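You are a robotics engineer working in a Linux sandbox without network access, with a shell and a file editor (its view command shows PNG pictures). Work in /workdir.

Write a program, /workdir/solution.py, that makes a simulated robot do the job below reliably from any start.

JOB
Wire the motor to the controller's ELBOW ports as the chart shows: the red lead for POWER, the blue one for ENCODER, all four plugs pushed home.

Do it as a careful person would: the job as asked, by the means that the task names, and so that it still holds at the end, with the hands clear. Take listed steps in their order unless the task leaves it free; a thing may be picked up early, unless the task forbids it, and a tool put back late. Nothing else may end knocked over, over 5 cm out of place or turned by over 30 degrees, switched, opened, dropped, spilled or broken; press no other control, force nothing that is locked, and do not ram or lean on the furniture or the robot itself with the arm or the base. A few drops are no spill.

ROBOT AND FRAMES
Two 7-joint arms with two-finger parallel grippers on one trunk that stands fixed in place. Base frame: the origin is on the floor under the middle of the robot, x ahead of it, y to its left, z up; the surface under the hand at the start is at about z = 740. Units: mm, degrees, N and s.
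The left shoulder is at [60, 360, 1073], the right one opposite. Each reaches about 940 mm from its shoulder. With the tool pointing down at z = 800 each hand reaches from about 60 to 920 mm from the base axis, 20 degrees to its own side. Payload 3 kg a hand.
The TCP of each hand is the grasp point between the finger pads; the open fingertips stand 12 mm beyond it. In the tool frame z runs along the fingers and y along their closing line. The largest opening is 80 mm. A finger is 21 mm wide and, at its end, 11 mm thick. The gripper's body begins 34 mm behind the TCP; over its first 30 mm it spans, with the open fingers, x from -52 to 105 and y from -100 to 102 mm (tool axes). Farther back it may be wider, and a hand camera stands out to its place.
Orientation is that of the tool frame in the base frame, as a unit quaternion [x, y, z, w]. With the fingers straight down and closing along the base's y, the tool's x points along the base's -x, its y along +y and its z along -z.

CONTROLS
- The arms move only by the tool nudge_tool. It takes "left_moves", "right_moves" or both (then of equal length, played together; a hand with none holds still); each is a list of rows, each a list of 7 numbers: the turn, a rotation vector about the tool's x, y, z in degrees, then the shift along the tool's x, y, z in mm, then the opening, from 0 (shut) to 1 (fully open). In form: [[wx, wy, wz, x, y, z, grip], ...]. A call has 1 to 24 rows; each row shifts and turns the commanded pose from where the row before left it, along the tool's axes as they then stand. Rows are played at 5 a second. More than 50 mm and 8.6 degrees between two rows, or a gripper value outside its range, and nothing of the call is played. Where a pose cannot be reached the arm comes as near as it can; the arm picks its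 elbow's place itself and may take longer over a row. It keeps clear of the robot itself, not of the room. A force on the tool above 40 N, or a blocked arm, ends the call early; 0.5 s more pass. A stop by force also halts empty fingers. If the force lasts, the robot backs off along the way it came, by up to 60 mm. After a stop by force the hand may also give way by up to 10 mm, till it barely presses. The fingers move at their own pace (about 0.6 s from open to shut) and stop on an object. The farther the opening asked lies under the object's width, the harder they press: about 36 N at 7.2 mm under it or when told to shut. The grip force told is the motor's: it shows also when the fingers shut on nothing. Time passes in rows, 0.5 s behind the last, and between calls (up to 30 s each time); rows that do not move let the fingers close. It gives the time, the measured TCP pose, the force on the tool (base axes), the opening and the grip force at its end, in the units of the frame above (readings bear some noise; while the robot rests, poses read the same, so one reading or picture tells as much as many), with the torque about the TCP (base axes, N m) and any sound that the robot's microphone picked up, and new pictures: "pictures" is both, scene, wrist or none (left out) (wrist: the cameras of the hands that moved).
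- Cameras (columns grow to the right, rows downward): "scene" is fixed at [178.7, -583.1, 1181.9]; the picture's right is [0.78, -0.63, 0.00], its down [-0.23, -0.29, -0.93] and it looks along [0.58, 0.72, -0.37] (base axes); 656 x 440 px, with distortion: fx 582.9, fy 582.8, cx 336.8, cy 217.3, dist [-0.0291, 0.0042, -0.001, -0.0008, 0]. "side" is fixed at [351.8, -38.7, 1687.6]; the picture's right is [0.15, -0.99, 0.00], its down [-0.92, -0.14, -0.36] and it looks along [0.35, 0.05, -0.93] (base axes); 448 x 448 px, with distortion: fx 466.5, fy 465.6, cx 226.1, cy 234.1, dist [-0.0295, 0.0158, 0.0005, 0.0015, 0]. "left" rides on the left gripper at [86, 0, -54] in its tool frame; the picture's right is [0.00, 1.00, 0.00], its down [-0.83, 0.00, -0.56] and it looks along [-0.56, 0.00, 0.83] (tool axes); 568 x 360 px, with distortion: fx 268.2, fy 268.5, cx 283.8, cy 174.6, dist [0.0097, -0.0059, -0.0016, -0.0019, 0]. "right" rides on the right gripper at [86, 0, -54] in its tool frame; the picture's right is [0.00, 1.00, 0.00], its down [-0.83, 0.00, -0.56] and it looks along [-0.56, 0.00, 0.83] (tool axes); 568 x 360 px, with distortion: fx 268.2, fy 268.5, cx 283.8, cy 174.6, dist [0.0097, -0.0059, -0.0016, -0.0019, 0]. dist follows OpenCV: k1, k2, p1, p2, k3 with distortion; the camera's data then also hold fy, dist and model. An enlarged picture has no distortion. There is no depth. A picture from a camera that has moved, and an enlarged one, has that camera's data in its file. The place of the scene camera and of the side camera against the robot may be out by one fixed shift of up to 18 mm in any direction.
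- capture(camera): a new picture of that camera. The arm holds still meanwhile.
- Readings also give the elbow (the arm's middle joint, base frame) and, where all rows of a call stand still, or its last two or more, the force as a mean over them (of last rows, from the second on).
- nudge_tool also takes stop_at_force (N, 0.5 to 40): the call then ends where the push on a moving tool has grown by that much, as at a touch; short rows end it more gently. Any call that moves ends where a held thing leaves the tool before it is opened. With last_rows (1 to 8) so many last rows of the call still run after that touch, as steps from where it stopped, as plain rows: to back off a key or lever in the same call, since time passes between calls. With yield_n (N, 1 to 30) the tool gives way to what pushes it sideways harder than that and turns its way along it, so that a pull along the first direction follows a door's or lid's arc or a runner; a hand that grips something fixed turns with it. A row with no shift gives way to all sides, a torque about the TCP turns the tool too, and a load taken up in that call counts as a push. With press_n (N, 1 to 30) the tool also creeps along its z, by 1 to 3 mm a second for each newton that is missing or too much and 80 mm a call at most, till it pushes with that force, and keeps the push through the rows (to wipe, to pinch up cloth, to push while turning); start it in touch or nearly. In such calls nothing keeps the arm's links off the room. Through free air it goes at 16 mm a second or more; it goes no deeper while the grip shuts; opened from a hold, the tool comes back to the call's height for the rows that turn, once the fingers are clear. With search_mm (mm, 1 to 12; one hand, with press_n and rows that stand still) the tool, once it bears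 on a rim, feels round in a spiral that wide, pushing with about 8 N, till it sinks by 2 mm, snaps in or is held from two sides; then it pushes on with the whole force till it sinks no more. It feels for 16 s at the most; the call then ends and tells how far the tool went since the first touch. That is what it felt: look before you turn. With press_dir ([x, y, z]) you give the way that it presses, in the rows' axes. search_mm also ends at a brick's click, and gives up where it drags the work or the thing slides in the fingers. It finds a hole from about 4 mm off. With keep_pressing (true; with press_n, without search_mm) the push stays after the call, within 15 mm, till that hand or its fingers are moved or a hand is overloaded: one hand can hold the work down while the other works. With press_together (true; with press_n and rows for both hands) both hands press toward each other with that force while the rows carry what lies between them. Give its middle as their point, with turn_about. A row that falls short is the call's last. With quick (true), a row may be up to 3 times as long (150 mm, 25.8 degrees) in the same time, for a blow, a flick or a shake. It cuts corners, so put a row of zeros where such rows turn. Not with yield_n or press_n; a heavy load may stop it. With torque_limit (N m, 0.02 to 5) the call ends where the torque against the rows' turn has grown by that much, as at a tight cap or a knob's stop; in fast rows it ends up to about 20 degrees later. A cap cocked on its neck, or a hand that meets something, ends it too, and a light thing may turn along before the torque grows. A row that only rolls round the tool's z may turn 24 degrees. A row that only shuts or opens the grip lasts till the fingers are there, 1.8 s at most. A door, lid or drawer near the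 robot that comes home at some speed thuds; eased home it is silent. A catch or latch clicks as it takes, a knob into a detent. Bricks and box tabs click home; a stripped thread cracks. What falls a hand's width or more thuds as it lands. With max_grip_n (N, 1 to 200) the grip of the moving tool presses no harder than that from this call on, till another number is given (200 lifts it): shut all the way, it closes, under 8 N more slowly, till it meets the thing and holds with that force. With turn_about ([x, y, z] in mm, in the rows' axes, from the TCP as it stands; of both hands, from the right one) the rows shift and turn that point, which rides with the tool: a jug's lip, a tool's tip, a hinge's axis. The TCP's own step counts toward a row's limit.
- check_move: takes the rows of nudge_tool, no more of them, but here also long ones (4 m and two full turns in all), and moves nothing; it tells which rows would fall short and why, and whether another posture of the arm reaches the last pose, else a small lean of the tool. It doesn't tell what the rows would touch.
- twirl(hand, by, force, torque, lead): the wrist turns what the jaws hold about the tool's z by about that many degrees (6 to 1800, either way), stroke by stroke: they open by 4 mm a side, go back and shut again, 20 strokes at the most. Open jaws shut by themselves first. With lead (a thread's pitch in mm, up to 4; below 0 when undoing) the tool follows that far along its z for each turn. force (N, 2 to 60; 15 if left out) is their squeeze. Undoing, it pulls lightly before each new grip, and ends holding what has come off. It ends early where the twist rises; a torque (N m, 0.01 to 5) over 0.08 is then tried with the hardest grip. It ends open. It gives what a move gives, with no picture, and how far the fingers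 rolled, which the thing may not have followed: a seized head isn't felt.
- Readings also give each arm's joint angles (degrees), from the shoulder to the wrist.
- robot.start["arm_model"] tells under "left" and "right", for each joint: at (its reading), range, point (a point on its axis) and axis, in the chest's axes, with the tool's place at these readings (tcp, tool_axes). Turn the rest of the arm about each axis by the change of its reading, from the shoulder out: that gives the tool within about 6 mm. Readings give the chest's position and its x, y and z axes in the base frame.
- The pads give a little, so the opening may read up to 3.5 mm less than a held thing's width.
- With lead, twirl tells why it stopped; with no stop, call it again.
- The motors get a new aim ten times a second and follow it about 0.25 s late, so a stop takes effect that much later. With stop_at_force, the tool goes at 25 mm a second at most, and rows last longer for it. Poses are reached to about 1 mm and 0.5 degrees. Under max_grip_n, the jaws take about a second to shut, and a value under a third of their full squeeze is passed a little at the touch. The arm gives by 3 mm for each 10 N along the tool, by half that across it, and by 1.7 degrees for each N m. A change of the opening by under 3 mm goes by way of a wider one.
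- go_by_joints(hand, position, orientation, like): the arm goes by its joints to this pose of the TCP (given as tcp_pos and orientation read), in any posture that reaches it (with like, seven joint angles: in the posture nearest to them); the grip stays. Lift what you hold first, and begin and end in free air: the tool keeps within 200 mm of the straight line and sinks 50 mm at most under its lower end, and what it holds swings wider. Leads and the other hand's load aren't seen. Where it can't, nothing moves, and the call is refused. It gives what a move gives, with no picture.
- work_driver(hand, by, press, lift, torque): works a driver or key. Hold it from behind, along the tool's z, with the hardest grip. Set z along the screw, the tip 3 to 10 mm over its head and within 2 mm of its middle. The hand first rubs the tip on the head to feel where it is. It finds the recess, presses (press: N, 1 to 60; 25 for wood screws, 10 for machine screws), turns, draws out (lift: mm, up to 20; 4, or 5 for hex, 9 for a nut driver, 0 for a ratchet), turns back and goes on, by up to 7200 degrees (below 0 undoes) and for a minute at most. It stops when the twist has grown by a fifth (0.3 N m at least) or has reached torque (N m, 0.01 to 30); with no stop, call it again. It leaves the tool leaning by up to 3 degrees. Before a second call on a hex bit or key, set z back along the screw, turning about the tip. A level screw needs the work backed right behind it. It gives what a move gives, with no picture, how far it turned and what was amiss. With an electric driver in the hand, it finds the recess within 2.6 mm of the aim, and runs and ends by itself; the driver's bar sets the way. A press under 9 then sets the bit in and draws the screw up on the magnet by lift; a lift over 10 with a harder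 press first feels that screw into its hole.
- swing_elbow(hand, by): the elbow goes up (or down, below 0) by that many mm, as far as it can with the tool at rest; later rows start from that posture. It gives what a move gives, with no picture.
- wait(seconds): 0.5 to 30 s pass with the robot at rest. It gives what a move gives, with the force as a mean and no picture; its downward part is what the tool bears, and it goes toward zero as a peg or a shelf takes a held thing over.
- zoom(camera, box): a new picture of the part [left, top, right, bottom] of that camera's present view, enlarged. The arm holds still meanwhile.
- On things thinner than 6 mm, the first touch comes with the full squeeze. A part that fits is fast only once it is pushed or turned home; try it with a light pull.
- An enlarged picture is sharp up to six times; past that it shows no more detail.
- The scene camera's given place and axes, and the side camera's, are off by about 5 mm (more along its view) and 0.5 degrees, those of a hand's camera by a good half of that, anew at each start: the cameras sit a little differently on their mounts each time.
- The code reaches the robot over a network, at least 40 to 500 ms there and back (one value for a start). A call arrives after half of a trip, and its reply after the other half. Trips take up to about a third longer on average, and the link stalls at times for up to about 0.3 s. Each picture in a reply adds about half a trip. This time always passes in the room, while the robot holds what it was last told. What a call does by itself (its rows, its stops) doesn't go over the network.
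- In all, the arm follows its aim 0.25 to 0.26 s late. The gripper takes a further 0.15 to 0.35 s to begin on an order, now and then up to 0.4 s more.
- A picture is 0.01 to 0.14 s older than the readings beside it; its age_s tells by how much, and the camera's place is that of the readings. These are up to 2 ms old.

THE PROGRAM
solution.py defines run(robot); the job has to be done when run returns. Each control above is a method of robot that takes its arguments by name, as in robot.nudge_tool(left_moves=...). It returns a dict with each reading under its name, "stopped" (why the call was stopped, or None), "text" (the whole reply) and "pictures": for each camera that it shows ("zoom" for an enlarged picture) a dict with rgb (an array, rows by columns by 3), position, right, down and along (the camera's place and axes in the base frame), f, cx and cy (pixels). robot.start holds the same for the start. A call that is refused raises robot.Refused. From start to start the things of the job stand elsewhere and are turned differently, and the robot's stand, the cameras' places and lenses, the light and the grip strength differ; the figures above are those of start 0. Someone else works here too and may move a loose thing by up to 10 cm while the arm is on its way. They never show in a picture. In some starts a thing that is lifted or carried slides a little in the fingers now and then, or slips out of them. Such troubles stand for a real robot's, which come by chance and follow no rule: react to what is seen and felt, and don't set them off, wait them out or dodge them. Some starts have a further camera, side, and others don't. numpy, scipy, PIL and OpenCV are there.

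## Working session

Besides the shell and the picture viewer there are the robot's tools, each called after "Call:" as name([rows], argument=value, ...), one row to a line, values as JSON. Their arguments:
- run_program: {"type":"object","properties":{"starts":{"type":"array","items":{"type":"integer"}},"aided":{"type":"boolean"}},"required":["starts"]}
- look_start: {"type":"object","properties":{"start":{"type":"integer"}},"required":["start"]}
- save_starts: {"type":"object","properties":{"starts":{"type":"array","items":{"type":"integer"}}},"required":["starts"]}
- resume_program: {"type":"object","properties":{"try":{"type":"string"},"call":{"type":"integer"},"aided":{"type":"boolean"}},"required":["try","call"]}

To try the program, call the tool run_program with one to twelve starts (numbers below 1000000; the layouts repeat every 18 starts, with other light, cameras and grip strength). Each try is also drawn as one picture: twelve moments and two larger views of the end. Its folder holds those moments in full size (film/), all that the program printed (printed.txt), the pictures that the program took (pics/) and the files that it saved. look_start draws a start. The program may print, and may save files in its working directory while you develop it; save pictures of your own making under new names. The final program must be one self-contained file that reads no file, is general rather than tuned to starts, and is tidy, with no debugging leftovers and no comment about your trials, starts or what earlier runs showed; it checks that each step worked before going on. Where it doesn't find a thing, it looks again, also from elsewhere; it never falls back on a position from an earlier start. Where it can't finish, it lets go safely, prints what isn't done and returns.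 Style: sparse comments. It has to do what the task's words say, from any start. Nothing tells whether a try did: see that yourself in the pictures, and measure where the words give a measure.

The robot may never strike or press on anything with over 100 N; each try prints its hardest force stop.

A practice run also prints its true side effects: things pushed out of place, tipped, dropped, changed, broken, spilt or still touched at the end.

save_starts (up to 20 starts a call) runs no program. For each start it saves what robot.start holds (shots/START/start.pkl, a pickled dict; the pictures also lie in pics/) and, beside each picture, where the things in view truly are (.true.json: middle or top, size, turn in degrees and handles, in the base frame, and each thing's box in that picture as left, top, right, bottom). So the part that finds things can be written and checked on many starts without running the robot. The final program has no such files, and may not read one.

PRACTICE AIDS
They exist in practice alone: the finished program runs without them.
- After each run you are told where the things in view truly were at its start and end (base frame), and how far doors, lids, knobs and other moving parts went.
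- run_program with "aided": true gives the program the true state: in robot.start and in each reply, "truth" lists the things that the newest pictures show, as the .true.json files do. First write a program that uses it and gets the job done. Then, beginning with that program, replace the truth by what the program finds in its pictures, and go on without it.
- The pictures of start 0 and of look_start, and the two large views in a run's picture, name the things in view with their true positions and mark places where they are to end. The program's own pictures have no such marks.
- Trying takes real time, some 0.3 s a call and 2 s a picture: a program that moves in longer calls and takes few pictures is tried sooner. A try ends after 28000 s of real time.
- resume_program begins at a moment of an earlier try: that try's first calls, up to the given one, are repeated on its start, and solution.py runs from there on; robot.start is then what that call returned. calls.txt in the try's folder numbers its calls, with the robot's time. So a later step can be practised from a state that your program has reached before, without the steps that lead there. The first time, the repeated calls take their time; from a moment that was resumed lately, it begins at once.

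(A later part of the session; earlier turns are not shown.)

View /workdir/v/side0.png

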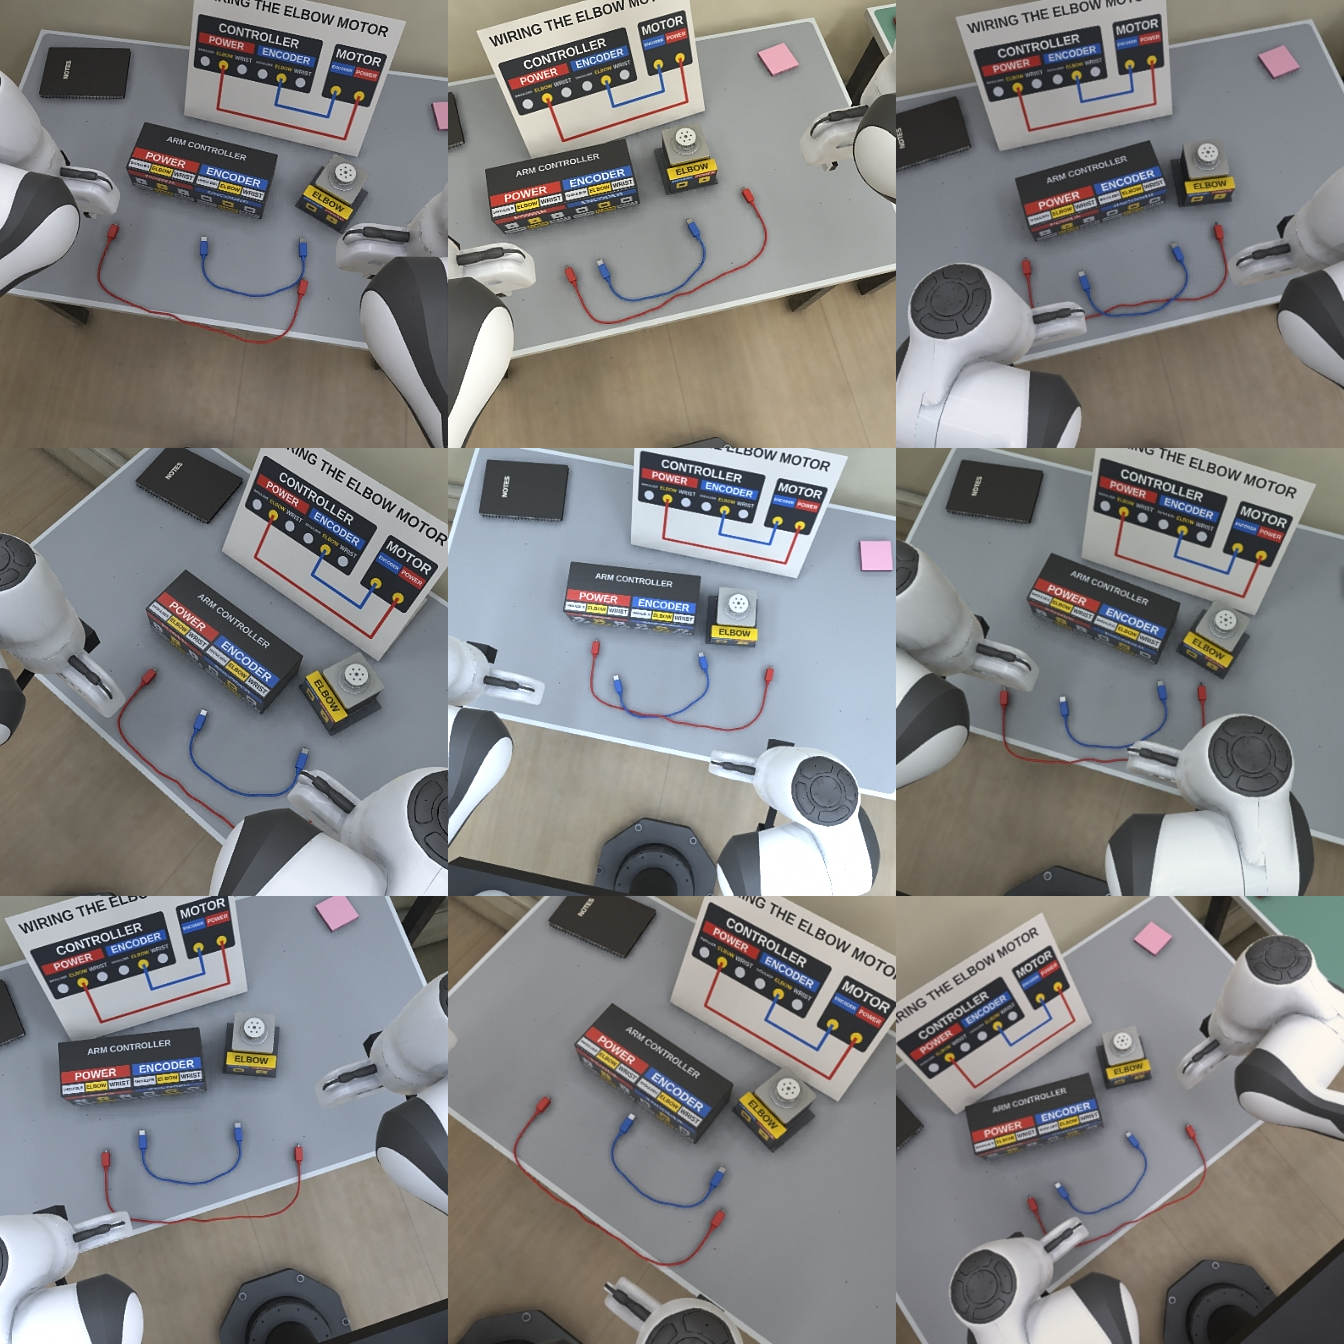

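View /workdir/v/side9.png

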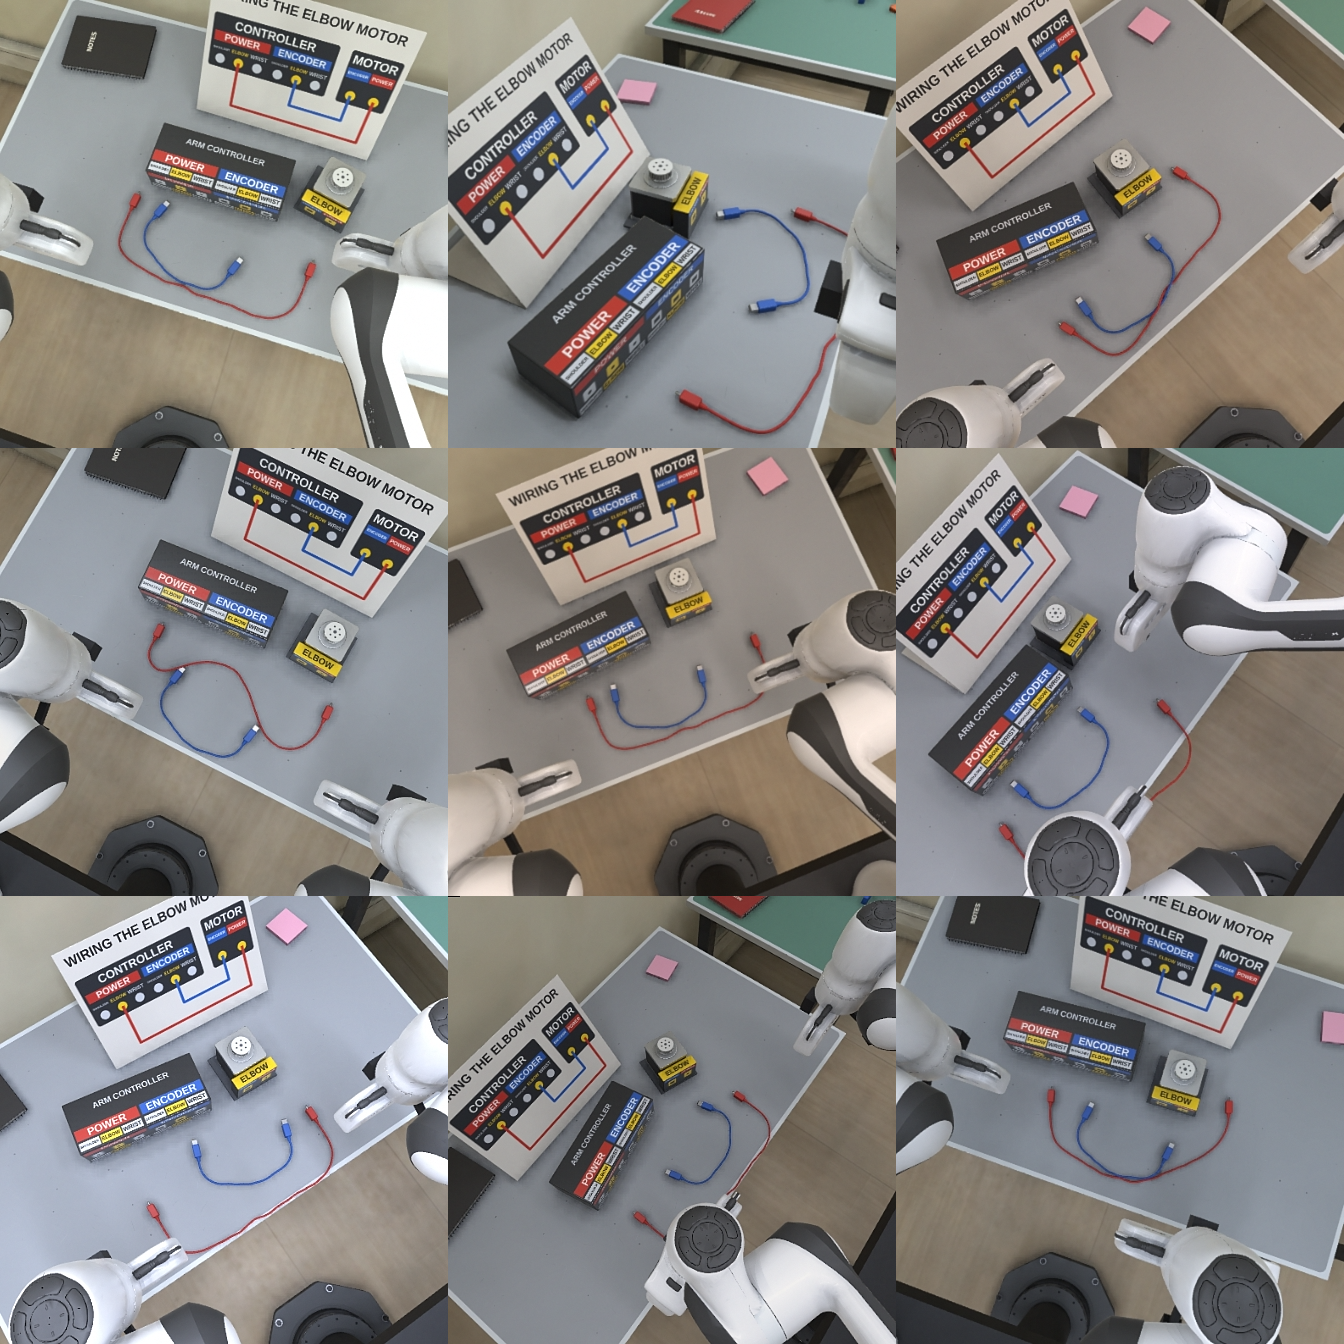

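View /workdir/v/scene0.png

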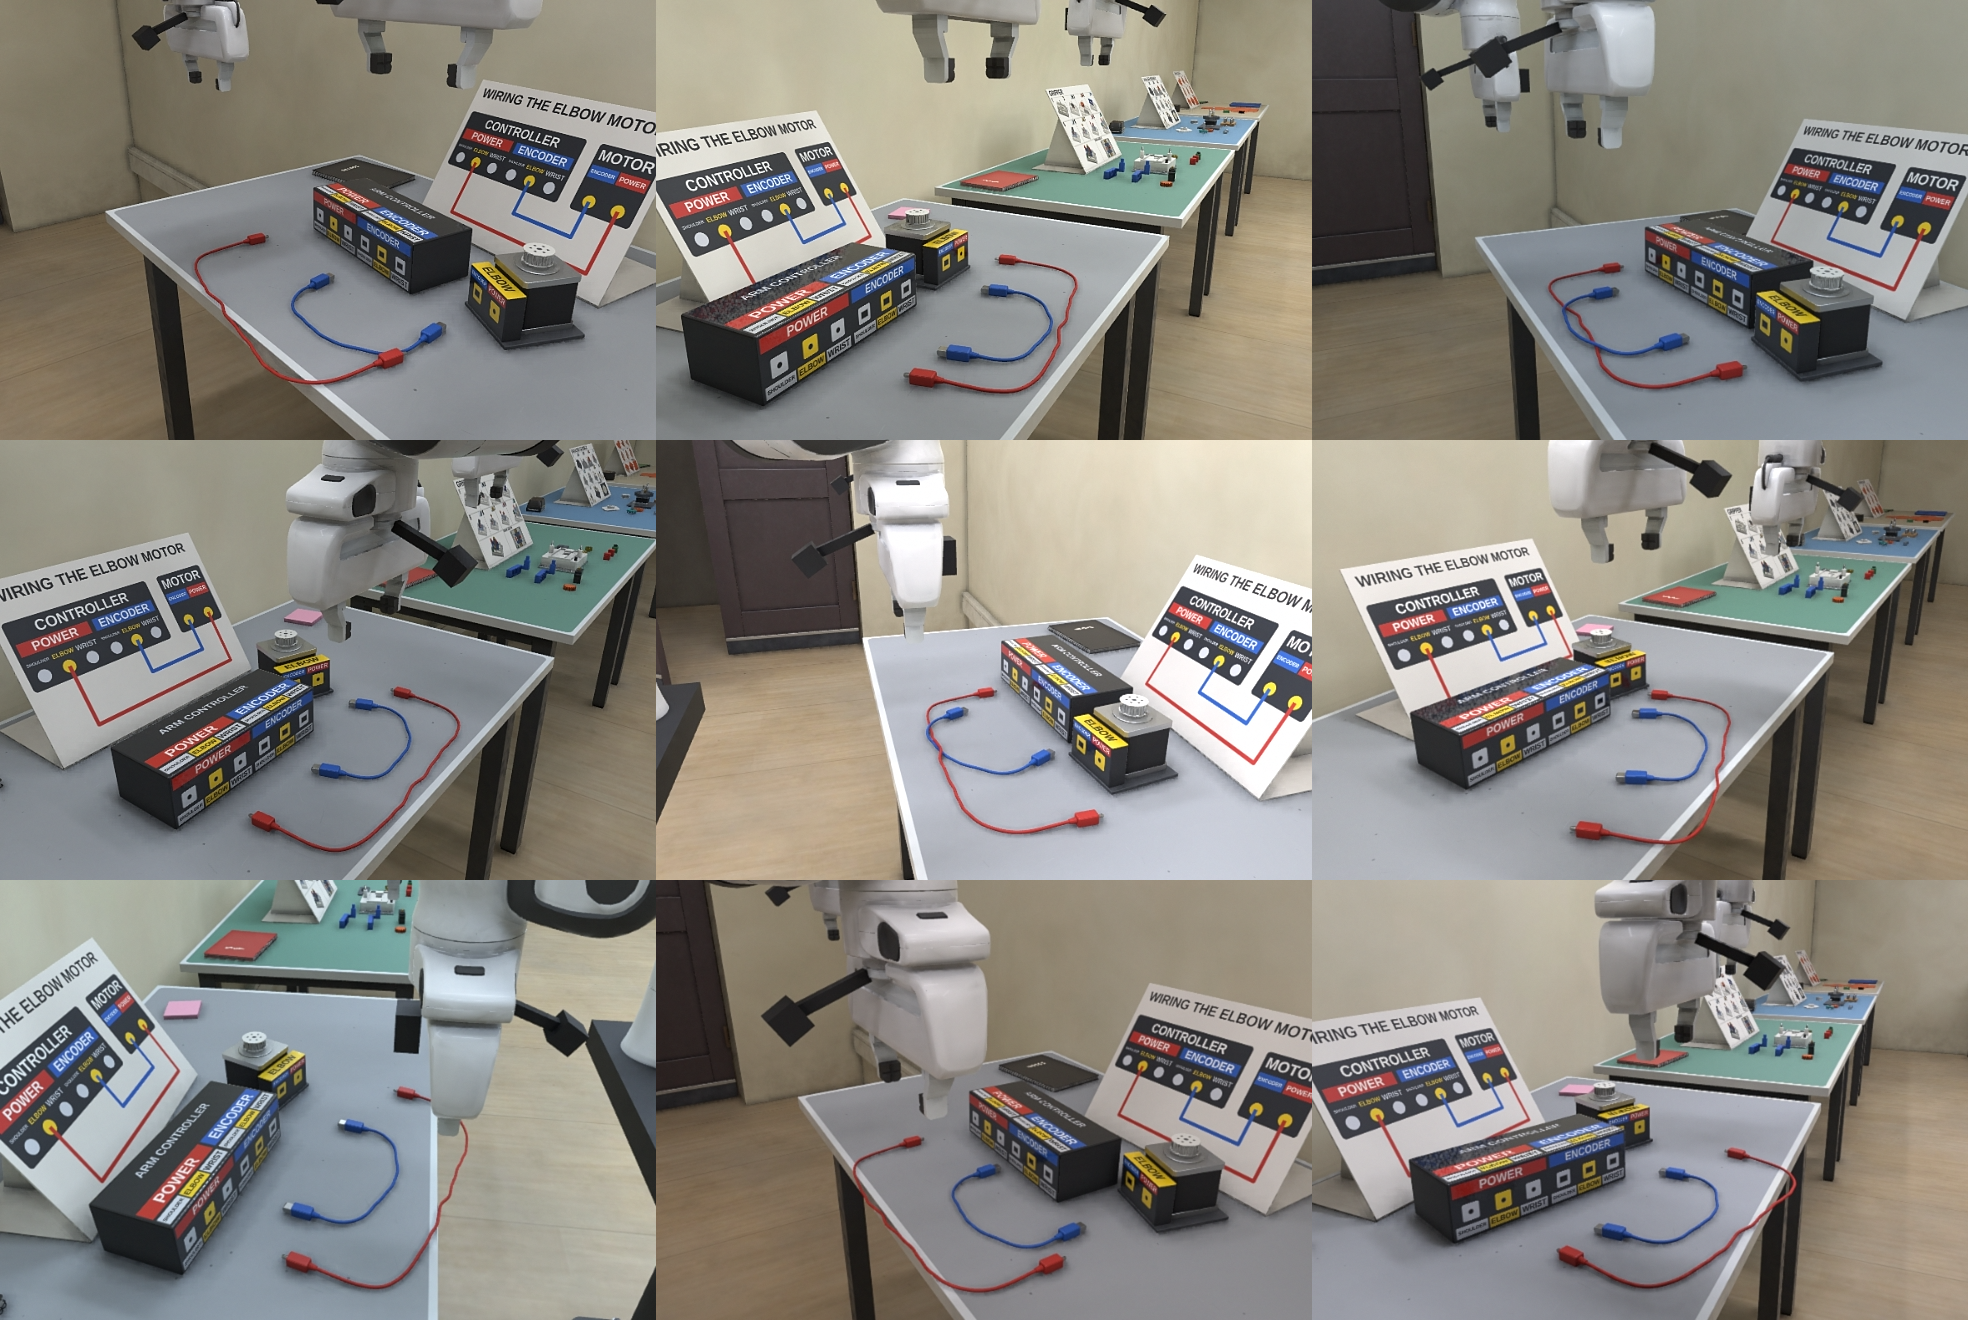

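```bash
cd /workdir; mkdir -p dev; cat > dev/base.py <<'EOF'
import math, pickle
import cv2
import numpy as np
from scipy.spatial.transform import Rotation as Rot

DOWN = np.diag([-1.0, 1.0, -1.0])

def attitude(yaw=0.0, tilt=0.0, flip=False):
    R = Rot.from_euler('z', yaw, degrees=True) * Rot.from_euler('y', -tilt, degrees=True)
    R = R.as_matrix() @ DOWN
    return R @ np.diag([-1.0, -1.0, 1.0]) if flip else R

class Bot:
    def __init__(self, robot):
        self.r = robot
        self.last = robot.start
        self.grip = {h: min(1.0, robot.start[h + '_gripper_width'] / 80) for h in ('left', 'right')}
        self.n = 0
    def pose(self, h):
        return np.array(self.last[h + '_tcp_pos'], float), Rot.from_quat(self.last[h + '_orientation']).as_matrix()
    def rows(self, h, p, R, step=40, turn=7, n=None):
        p0, R0 = self.pose(h)
        w = Rot.from_matrix(R0.T @ R).as_rotvec()
        n = n or max(1, math.ceil(np.linalg.norm(p - p0) / step), math.ceil(np.degrees(np.linalg.norm(w)) / turn))
        out = []
        for i in range(n):
            Ri = R0 @ Rot.from_rotvec(w * i / n).as_matrix()
            out.append([*np.degrees(w / n), *(Ri.T @ (p - p0) / n), self.grip[h]])
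        return [[float(v) for v in r] for r in out]
    def move(self, h, p, R=None, step=40, turn=7, **kw):
        p = np.array(p, float)
        R = self.pose(h)[1] if R is None else R
        rows = self.rows(h, p, R, step, turn)
        kw.setdefault('pictures', 'none')
        for i in range(0, len(rows), 24):
            self.last = self.r.nudge_tool(**{h + '_moves': rows[i:i + 24]}, **kw)
            if self.last['stopped']:
                print('stopped', self.last['stopped'])
                break
        q, Q = self.pose(h)
        print(h, 'to', np.round(p, 1), 'err', np.round(q - p, 1), np.round(np.degrees(Rot.from_matrix(Q @ R.T).as_rotvec()), 2), 'F', self.last[h + '_ft_force'])
        return self.last
    def set_grip(self, h, g, **kw):
        self.grip[h] = g
        self.last = self.r.nudge_tool(**{h + '_moves': [[0, 0, 0, 0, 0, 0, g]]}, pictures='none', **kw)
        print('grip', self.last[h + '_gripper_width'], self.last[h + '_gripper_force'])
    def shot(self, cam, name, box=None):
        r = self.r.zoom(camera=cam, box=[int(v) for v in box]) if box is not None else self.r.capture(camera=cam)
        pic = r['pictures']['zoom' if box is not None else cam]
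        d = dict(pic); d['state'] = {k: v for k, v in self.last.items() if k not in ('pictures',)}; d['truth'] = r.get('truth')
        pickle.dump(d, open(name + '.pkl', 'wb'))
        cv2.imwrite(name + '.png', pic['rgb'][:, :, ::-1])
        return pic

def project(pic, P):
    d = np.asarray(P, float) - pic['position']
    z = d @ pic['along']
    return np.stack([pic['cx'] + pic['f'] * (d @ pic['right']) / z, pic['cy'] + pic.get('fy', pic['f']) * (d @ pic['down']) / z], -1)

def around(pic, P, w):
    u, v = project(pic, P)
    H, W = pic['rgb'].shape[:2]
    h = w * H / W
    l = np.clip(u - w / 2, 0, W - w); t = np.clip(v - h / 2, 0, H - h)
    return [l, t, l + w, t + h]
EOF
cat > dev/e1.py <<'EOF'

def run(robot):
    b = Bot(robot)
    print(robot.start['truth'])
    b.move('left', [600, 300, 1000], attitude())
    b.move('right', [670, -140, 830], attitude(0, 0))
    pic = b.shot('right', 'a0')
    z = b.shot('right', 'a1', around(pic, [696, -140, 747], 100))
    print({k: v if k != 'rgb' else v.shape for k, v in z.items()})
    b.move('right', [690, -140, 830], attitude(-25, 20))
    pic = b.shot('right', 'b0')
    b.shot('right', 'b1', around(pic, [771, -168, 780], 190))
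    b.move('right', [640, -100, 830], attitude(-25, 20))
    b.move('right', [640, -300, 900], attitude(0, 0))
    b.move('left', [680, 105, 830], attitude(-7, 20))
    pic = b.shot('left', 'c0')
    b.shot('left', 'c1', around(pic, [780, 170, 780], 190))
    b.shot('left', 'c2', around(pic, [763, 40, 780], 190))
    b.move('left', [650, 269, 830], attitude(0, 0))
    pic = b.shot('left', 'd0')
    b.shot('left', 'd1', around(pic, [674, 269, 747], 100))
    b.move('left', [650, 150, 930], attitude(0, 0))
    b.move('right', [650, -150, 900], attitude(90, 0))
    b.move('right', [650, -100, 900], attitude(90, 60))
    pic = b.shot('right', 'e0')
    b.shot('right', 'e1', around(pic, [630, 150, 980], 280))
    r = robot.check_move(left_moves=[[0,0,0,0,0,10,1]])
    print(r['text'])
    print(b.last['text'])
EOF
cat dev/base.py dev/e1.py > solution.py
```

```text
(no output)
```

Call:
run_program(starts=[0], aided=true)

```text
start 0: the program ran to its end; ended at 21 s after 22 calls; force stops 0; side effects: none; picture: runs/002_start0/film.png
truly, at the start (base frame, mm): red lead middle [533.0, 77.0, 742.0]; red plug middle [674.0, 269.0, 747.0], turned -98.0 degrees; red plug middle [613.0, -147.0, 747.0], turned -99.0 degrees; blue lead middle [607.0, -46.0, 743.0]; blue plug middle [668.0, 68.0, 747.0], turned -82.0 degrees; blue plug middle [696.0, -140.0, 747.0], turned -83.0 degrees; black arm controller middle [831.0, 97.0, 783.0], turned -97.0 degrees; elbow motor middle [825.0, -193.0, 796.0], turned -115.0 degrees
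truly, at the end (base frame, mm): red lead middle [533.0, 77.0, 742.0]; red plug middle [674.0, 269.0, 747.0], turned -98.0 degrees; red plug middle [613.0, -147.0, 747.0], turned -99.0 degrees; blue lead middle [607.0, -46.0, 743.0]; blue plug middle [668.0, 68.0, 747.0], turned -82.0 degrees; blue plug middle [696.0, -140.0, 747.0], turned -83.0 degrees; elbow motor middle [825.0, -193.0, 796.0], turned -115.0 degrees; black arm controller middle [831.0, 97.0, 783.0], turned -97.0 degrees; wiring chart middle [1063.0, -47.0, 873.0], turned -97.0 degrees
', 'centre': [668.0, 68.0, 747.0], 'size': [16.0, 15.0, 53.0], 'yaw': -82.0, 'tilt': 90, 'foot_top_z': [740.0, 755.0]}, {'name': 'blue plug', 'centre': [696.0, -140.0, 747.0], 'size': [16.0, 15.0, 53.0], 'yaw': -83.0, 'tilt': 90, 'foot_top_z': [740.0, 755.0]}, {'name': 'black arm controller', 'centre': [831.0, 97.0, 783.0], 'size': [300.0, 120.0, 87.0], 'yaw': -97.0, 'tilt': 0, 'foot_top_z': [740.0, 827.0]}, {'name': 'elbow motor', 'centre': [825.0, -193.0, 796.0], 'size': [120.0, 120.0, 112.0], 'yaw': -115.0, 'tilt': 0, 'foot_top_z': [740.0, 852.0]}]
left to [ 600.  300. 1000.] err [-0.7  2.   1.9] [-0.11  0.    0.  ] F [0.0, -1.5, 0.5]
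right to [ 670. -140.  830.] err [ 0.1 -0.3 -0.1] [-0.11  0.11  0.  ] F [0.7, 0.2, 0.9]
{'position': array([ 583.3, -140.3,  883.7]), 'right': array([ 4.0e-04,  1.0e+00, -2.2e-03]), 'down': array([0.8272, 0.0009, 0.5619]), 'along': array([ 0.5619, -0.002 , -0.8272]), 'f': 1498.2, 'cx': 282.2, 'cy': 42.1, 'age_s': 0.046, 'rgb': (357, 568, 3)}
right to [ 690. -140.  830.] err [0.7 0.3 0.2] [ 0.14 -0.07  0.17] F [-0.7, 0.4, 0.2]
right to [ 640. -100.  830.] err [-0.3  3.  -1.7] [0.19 0.03 0.06] F [0.2, -0.2, 0.5]
right to [ 640. -300.  900.] err [-3.7 -2.9  1.5] [ 0.11 -0.23  0.11] F [-0.6, 0.0, -0.8]
left to [680. 105. 830.] err [0.7 0.4 1.6] [0.03 0.04 0.25] F [0.4, -0.4, 0.5]
left to [650. 269. 830.] err [-1.9 -5.4 -2.8] [-0.11 -0.11 -0.57] F [0.0, -0.1, -0.7]
left to [650. 150. 930.] err [ 0.   0.7 -0.8] [ 0.23 -0.11  0.  ] F [1.2, 0.4, 0.0]
right to [ 650. -150.  900.] err [ 2.   1.  -0.5] [-0.16  0.49  0.16] F [0.0, -0.5, 0.3]
right to [ 650. -100.  900.] err [ 2.3 -0.4  1.7] [-0.09 -0.24 -0.23] F [0.0, 0.0, -0.1]
every row is in reach
time: 20.4
left_tcp_pos: [650.2, 150.7, 929.0]
left_orientation: [-0.004, 1.0, 0.002, 0.001]
left_ft_force: [0.1, 0.1, -0.3]
left_wrist_torque: [0.01, -0.01, -0.03]
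left_gripper_width: 80.2
left_gripper_force: 0.0
left_joint angles: [11.7, 22.9, 8.4, 109.5, -4.7, 47.9, 23.2]
left_elbow: [251.6, 307.3, 1331.9]
right_tcp_pos: [652.3, -100.4, 901.7]
right_orientation: [-0.612, 0.613, 0.351, 0.355]
right_ft_force: [0.0, 0.0, -0.1]
right_wrist_torque: [-0.01, -0.01, 0.01]
right_gripper_width: 80.3
right_gripper_force: 0.2
right_joint angles: [-36.9, 47.9, 56.5, 113.6, 40.7, 33.6, -118.5]
right_elbow: [313.6, -466.5, 1252.0]
right joints allow a turn about the tool's z of: [250.0, -150.0]
chest position: [0.0, -0.1, 1072.9]
chest axes: [[1.0, 0.0, -0.0001], [0.0, 1.0, 0.0], [0.0001, 0.0, 1.0]]
```

```bash
cd /workdir; ls runs/002_start0 runs/002_start0/*/ | head -80; cat runs/002_start0/calls.txt | cut -c1-200 | head -30; cat > dev/mont.py <<'EOF'
import sys,cv2,numpy as np
out,cols=sys.argv[1],int(sys.argv[2])
ims=[cv2.imread(f) for f in sys.argv[3:]]
W=568;H=360
t=[]
for f,i in zip(sys.argv[3:],ims):
    s=min(W/i.shape[1],H/i.shape[0]); i=cv2.resize(i,None,fx=s,fy=s,interpolation=cv2.INTER_AREA) if abs(s-1)>0.02 else i
    c=np.zeros((H,W,3),np.uint8); c[:i.shape[0],:i.shape[1]]=i[:H,:W]
    cv2.putText(c,f[-34:],(3,12),0,0.42,(0,255,0),1); t.append(c)
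while len(t)%cols: t.append(np.zeros((H,W,3),np.uint8))
cv2.imwrite(out,np.vstack([np.hstack(t[i:i+cols]) for i in range(0,len(t),cols)]))
EOF
cd runs/002_start0; python3 ../../dev/mont.py ../../v/m.png 3 a0.png a1.png d1.png b0.png b1.png c0.png c1.png c2.png e1.png
```

```text
runs/002_start0:
a0.pkl
a0.png
a1.pkl
a1.png
b0.pkl
b0.png
b1.pkl
b1.png
c0.pkl
c0.png
c1.pkl
c1.png
c2.pkl
c2.png
calls.txt
d0.pkl
d0.png
d1.pkl
d1.png
e0.pkl
e0.png
e1.pkl
e1.png
film
film.png
pics
printed.txt
solution.py

runs/002_start0/film/:
00_0s.png
01_0s.png
02_6s.png
03_6s.png
04_6s.png
05_11s.png
06_11s.png
07_18s.png
08_18s.png
09_18s.png
10_21s.png
11_21s.png

runs/002_start0/pics/:
000_left.json
000_left.png
000_right.json
000_right.png
000_scene.json
000_scene.png
000_side.json
000_side.png
003_right.json
003_right.png
004_zoom.json
004_zoom.png
007_right.json
007_right.png
008_zoom.json
008_zoom.png
013_left.json
013_left.png
014_zoom.json
014_zoom.png
015_zoom.json
015_zoom.png
017_left.json
017_left.png
018_zoom.json
018_zoom.png
023_right.json
023_right.png
024_zoom.json
024_zoom.png
1 1.1 s nudge_tool
2 3.5 s nudge_tool
3 3.6 s capture
4 3.8 s zoom
5 5.4 s nudge_tool
6 5.5 s capture
7 5.7 s zoom
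8 7.0 s nudge_tool
9 8.8 s nudge_tool
10 10.8 s nudge_tool
11 10.9 s capture
12 11.1 s zoom
13 11.3 s zoom
14 13.0 s nudge_tool
15 13.1 s capture
16 13.3 s zoom
17 14.8 s nudge_tool
18 18.0 s nudge_tool
19 20.4 s nudge_tool
20 20.5 s capture
21 20.7 s zoom
22 20.9 s check_move
```

View /workdir/v/m.png

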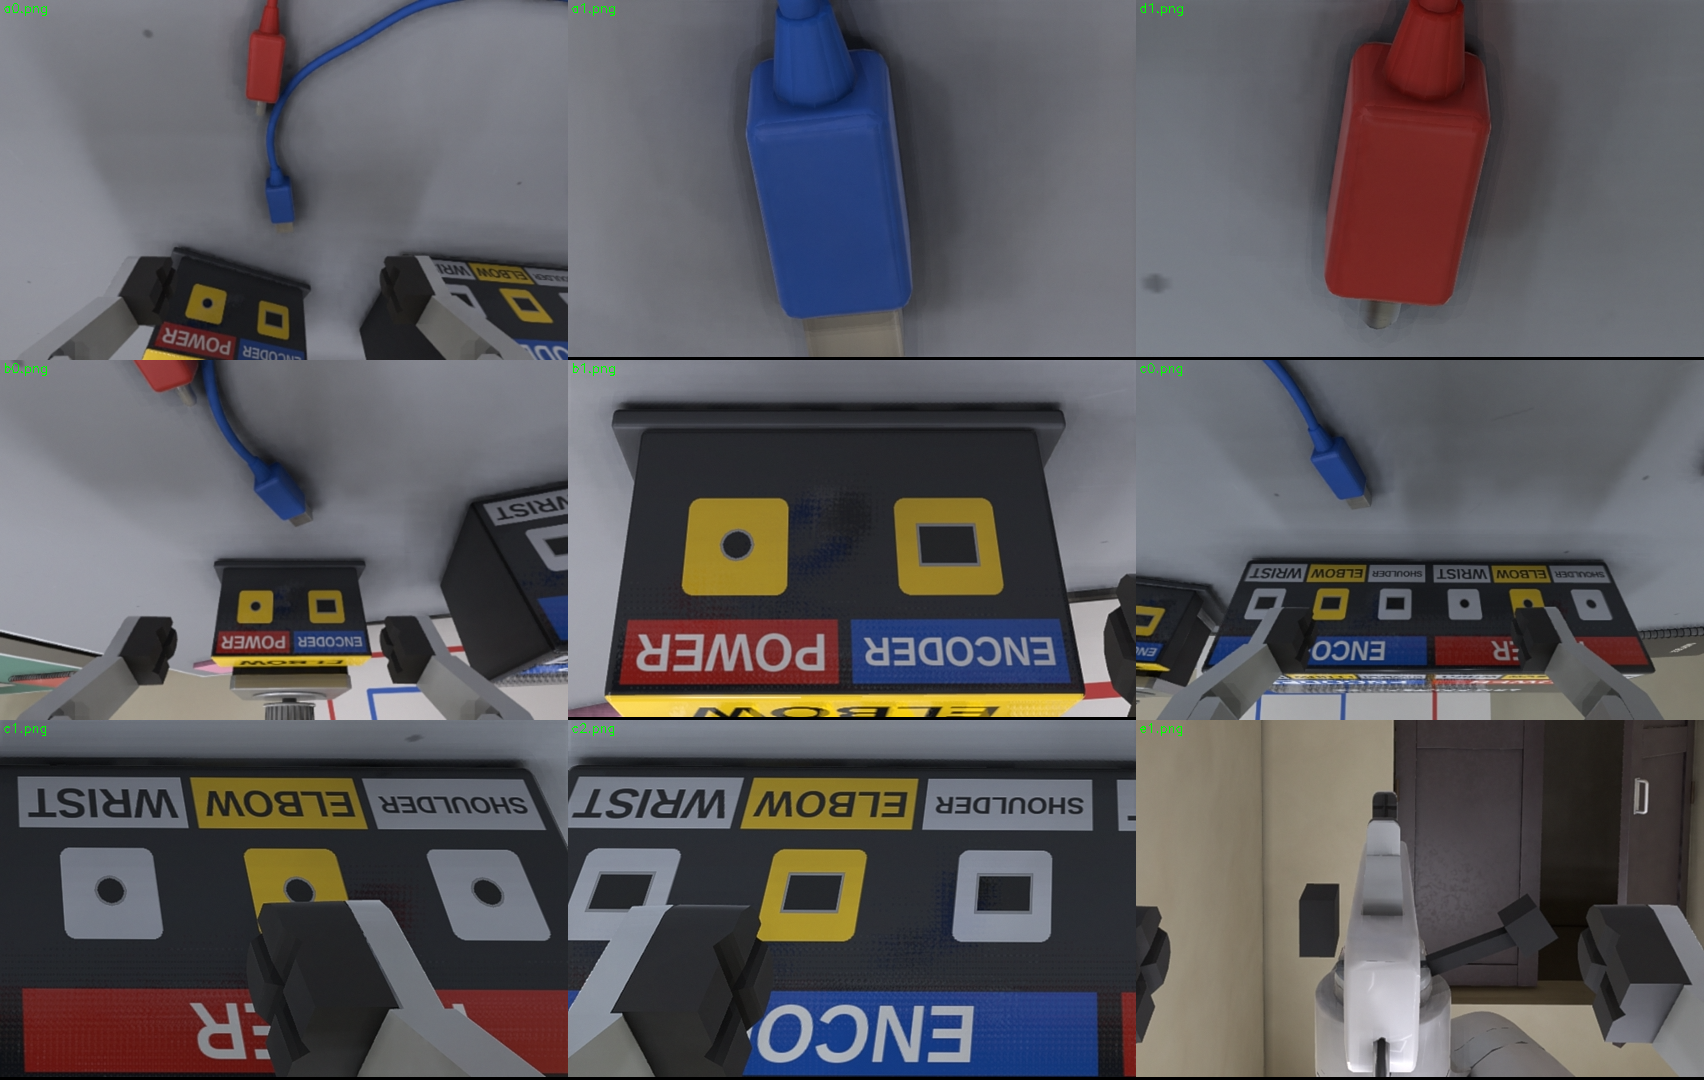

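```bash
cd /workdir/runs/002_start0; cat > ../../dev/util.py <<'EOF'
import pickle,numpy as np,cv2
from scipy.spatial.transform import Rotation as Rot
np.set_printoptions(precision=2,suppress=True,linewidth=160)
def L(n): return pickle.load(open(n+'.pkl','rb'))
def ray(p,uv):
    uv=np.asarray(uv,float).reshape(-1,2)
    x=(uv[:,0]-p['cx'])/p['f']; y=(uv[:,1]-p['cy'])/p.get('fy',p['f'])
    if p.get('dist') is not None:
        q=cv2.undistortPoints(np.stack([x,y],1)[:,None],np.eye(3),np.asarray(p['dist'],float))[:,0]; x,y=q.T
    return x[:,None]*p['right']+y[:,None]*p['down']+p['along']
def hit(p,uv,P,n):
    d=ray(p,uv); n=np.asarray(n,float); t=((np.asarray(P)-p['position'])@n)/(d@n)
    return p['position']+t[:,None]*d
def rect(p,P,ax,ay,w,h,s):
    X,Y=np.meshgrid(np.arange(-w/2,w/2,1/s),np.arange(-h/2,h/2,1/s))
    Q=np.asarray(P)+X[...,None]*np.asarray(ax)+Y[...,None]*np.asarray(ay)
    d=Q-p['position']; z=d@p['along']
    u=p['cx']+p['f']*(d@p['right'])/z; v=p['cy']+p.get('fy',p['f'])*(d@p['down'])/z
    return cv2.remap(p['rgb'],u.astype('f'),v.astype('f'),cv2.INTER_LINEAR)[...,::-1].copy()
def grid(im,w,h,s,step=10):
    for x in np.arange(-200,201,step):
        u=int(round((x+w/2)*s)); v=int(round((x+h/2)*s))
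        if 0<=u<im.shape[1]: im[:,u]=im[:,u]*0.6+np.array([0,100,0]); cv2.putText(im,str(x),(u+1,10),0,0.33,(0,255,0))
        if 0<=v<im.shape[0]: im[v]=im[v]*0.6+np.array([0,100,0]); cv2.putText(im,str(x),(1,v-1),0,0.33,(0,255,0))
    return im
EOF
PYTHONPATH=../../dev python3 -c "
from util import *
e=L('e1'); s=e['state']; P=np.array(s['left_tcp_pos']); R=Rot.from_quat(s['left_orientation']).as_matrix()
a=grid(rect(e,P-50*R[:,2],R[:,0],R[:,2],240,140,4),240,140,4)
b=L('b1'); y=np.radians(-25); f=np.array([np.cos(y),np.sin(y),0]); l=np.array([-f[1],f[0],0])
c=grid(rect(b,np.array([825,-193,780])-56*f,-l,[0,0,-1],120,100,5.6),120,100,5.6,5)
cv2.imwrite('../../v/m.png',np.hstack([a,c[:560]]))
"

```

```text
Traceback (most recent call last):
  File "<string>", line 2, in <module>
    from util import *
  File "/workdir/dev/util.py", line 1, in <module>
    import pickle,numpy as np,cv2
ModuleNotFoundError: No module named 'cv2'
```

View /workdir/v/m.png

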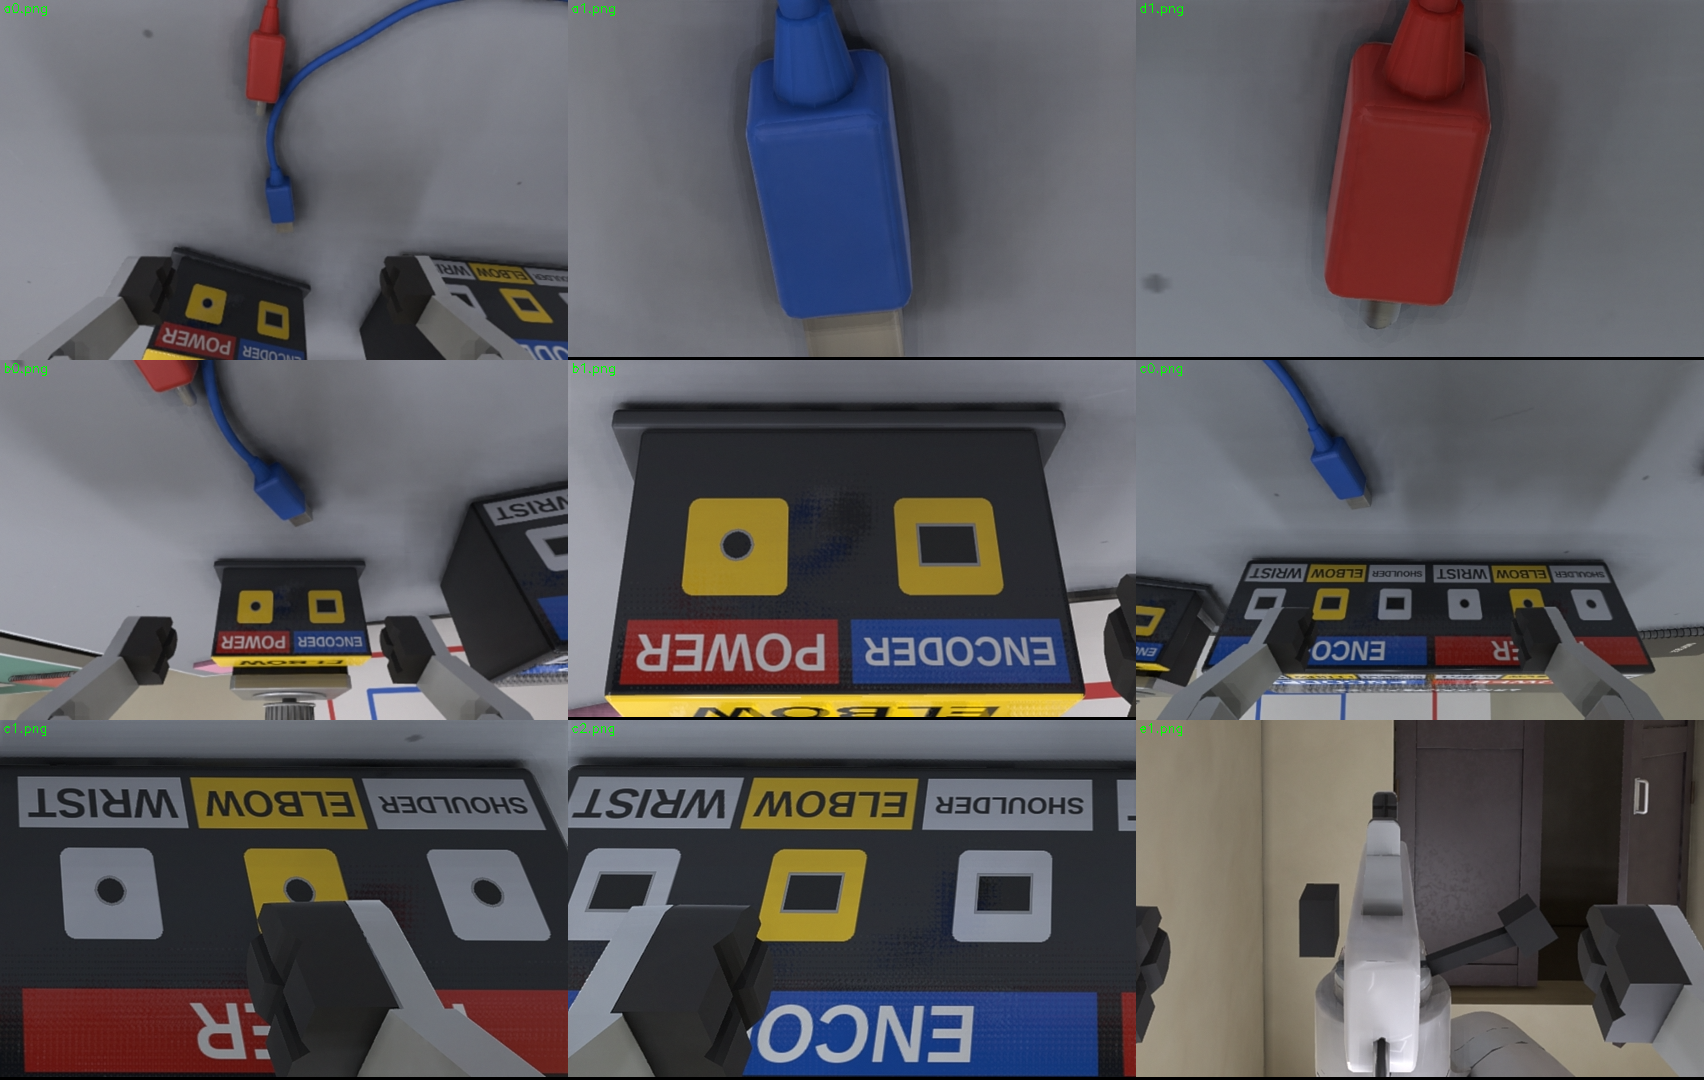

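```bash
cd /workdir/runs/002_start0; cat > /workdir/py <<'EOF'
#!/bin/bash
PYTHONPATH=$PYTHONPATH:/workdir/dev exec python3 "$@"
EOF
chmod +x /workdir/py; /workdir/py -c "
from util import *
e=L('e1'); s=e['state']; P=np.array(s['left_tcp_pos']); R=Rot.from_quat(s['left_orientation']).as_matrix()
a=grid(rect(e,P-50*R[:,2],R[:,0],R[:,2],240,140,4),240,140,4)
b=L('b1'); y=np.radians(-25); f=np.array([np.cos(y),np.sin(y),0]); l=np.array([-f[1],f[0],0])
c=grid(rect(b,np.array([825,-193,780])-56*f,-l,[0,0,-1],120,100,5.6),120,100,5.6,5)
cv2.imwrite('../../v/m.png',np.hstack([a,c[:560]]))
"

```

```text
(no output)
```

View /workdir/v/m.png

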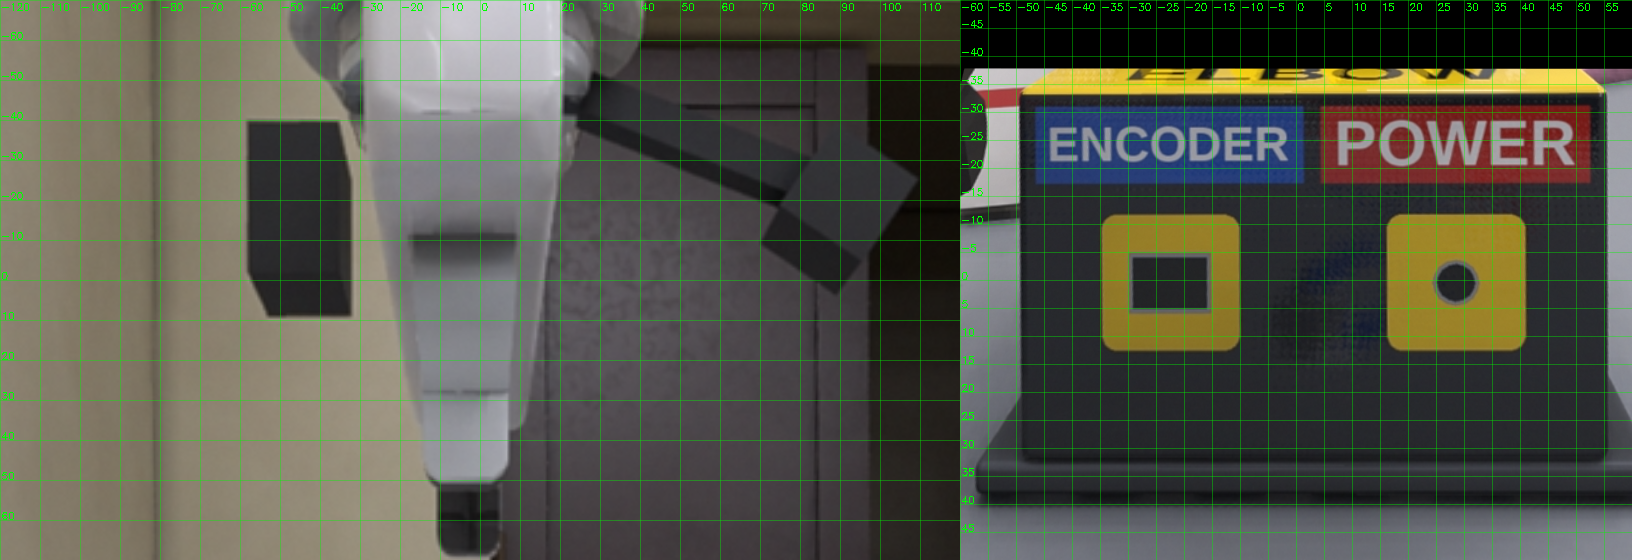

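```bash
cd /workdir; cat > dev/e2.py <<'EOF'

def run(robot):
    b = Bot(robot)
    b.move('left', [560, 350, 1000], attitude())
    M = np.array([774, -172, 780.])
    k = 0
    for yaw, tilt, back, up, side in [(-25, 15, 80, 30, 0), (-25, 15, 130, 30, 0), (-25, 0, 70, 30, 0), (0, 15, 80, 30, 0), (-50, 15, 80, 30, 0), (-25, 30, 80, 30, 0), (-25, 15, 80, 30, 60)]:
        f = np.array([math.cos(math.radians(yaw)), math.sin(math.radians(yaw)), 0]); l = np.array([-f[1], f[0], 0])
        b.move('right', M - back * f + side * l + [0, 0, up], attitude(yaw, tilt))
        for i in range(2):
            b.last = robot.wait(seconds=0.5)
            print('   ', b.last['right_tcp_pos'], b.last['right_orientation'])
        pic = b.shot('right', f'm{k}_full')
        b.shot('right', f'm{k}', around(pic, M, 170))
        k += 1
    k = 0
    for P, y0 in (([696, -140, 747], 7), ([613, -147, 747], -9)):
        for yaw, tilt, back, up in [(0, 0, 0, 50), (0, -32, 0, 70), (70, 15, 0, 50)]:
            b.move('right', np.array(P) + [0, 0, up + (50 if yaw else 0)], attitude(y0 + yaw, tilt) if tilt >= 0 else attitude(y0, 0))
            if tilt < 0:
                b.move('right', np.array(P) + [50, 0, 130], attitude(y0, -10))
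            b.last = robot.wait(seconds=0.5)
            pic = b.shot('right', f'p{k}_full')
            b.shot('right', f'p{k}', around(pic, P, 170))
            k += 1
    b.move('right', [600, -140, 850], attitude(0, 15))
    for d in (0.3, 0.3, 0.3, 1, 1, -1, -1, -0.3, -0.3, 5, -5, 0, 0):
        b.last = robot.nudge_tool(right_moves=[[0, 0, 0, 0, d, 0, 1]], pictures='none')
        print(d, b.last['time'], b.last['right_tcp_pos'], b.last['right_orientation'])
    for d in (40, 0, 0, -40, 0, 0):
        b.last = robot.nudge_tool(right_moves=[[0, 0, 0, 0, d, 0, 1]] * 3, pictures='none')
        print(d, b.last['time'], b.last['right_tcp_pos'], b.last['right_orientation'])
EOF
cat dev/base.py dev/e2.py > solution.py
```

```text
(no output)
```

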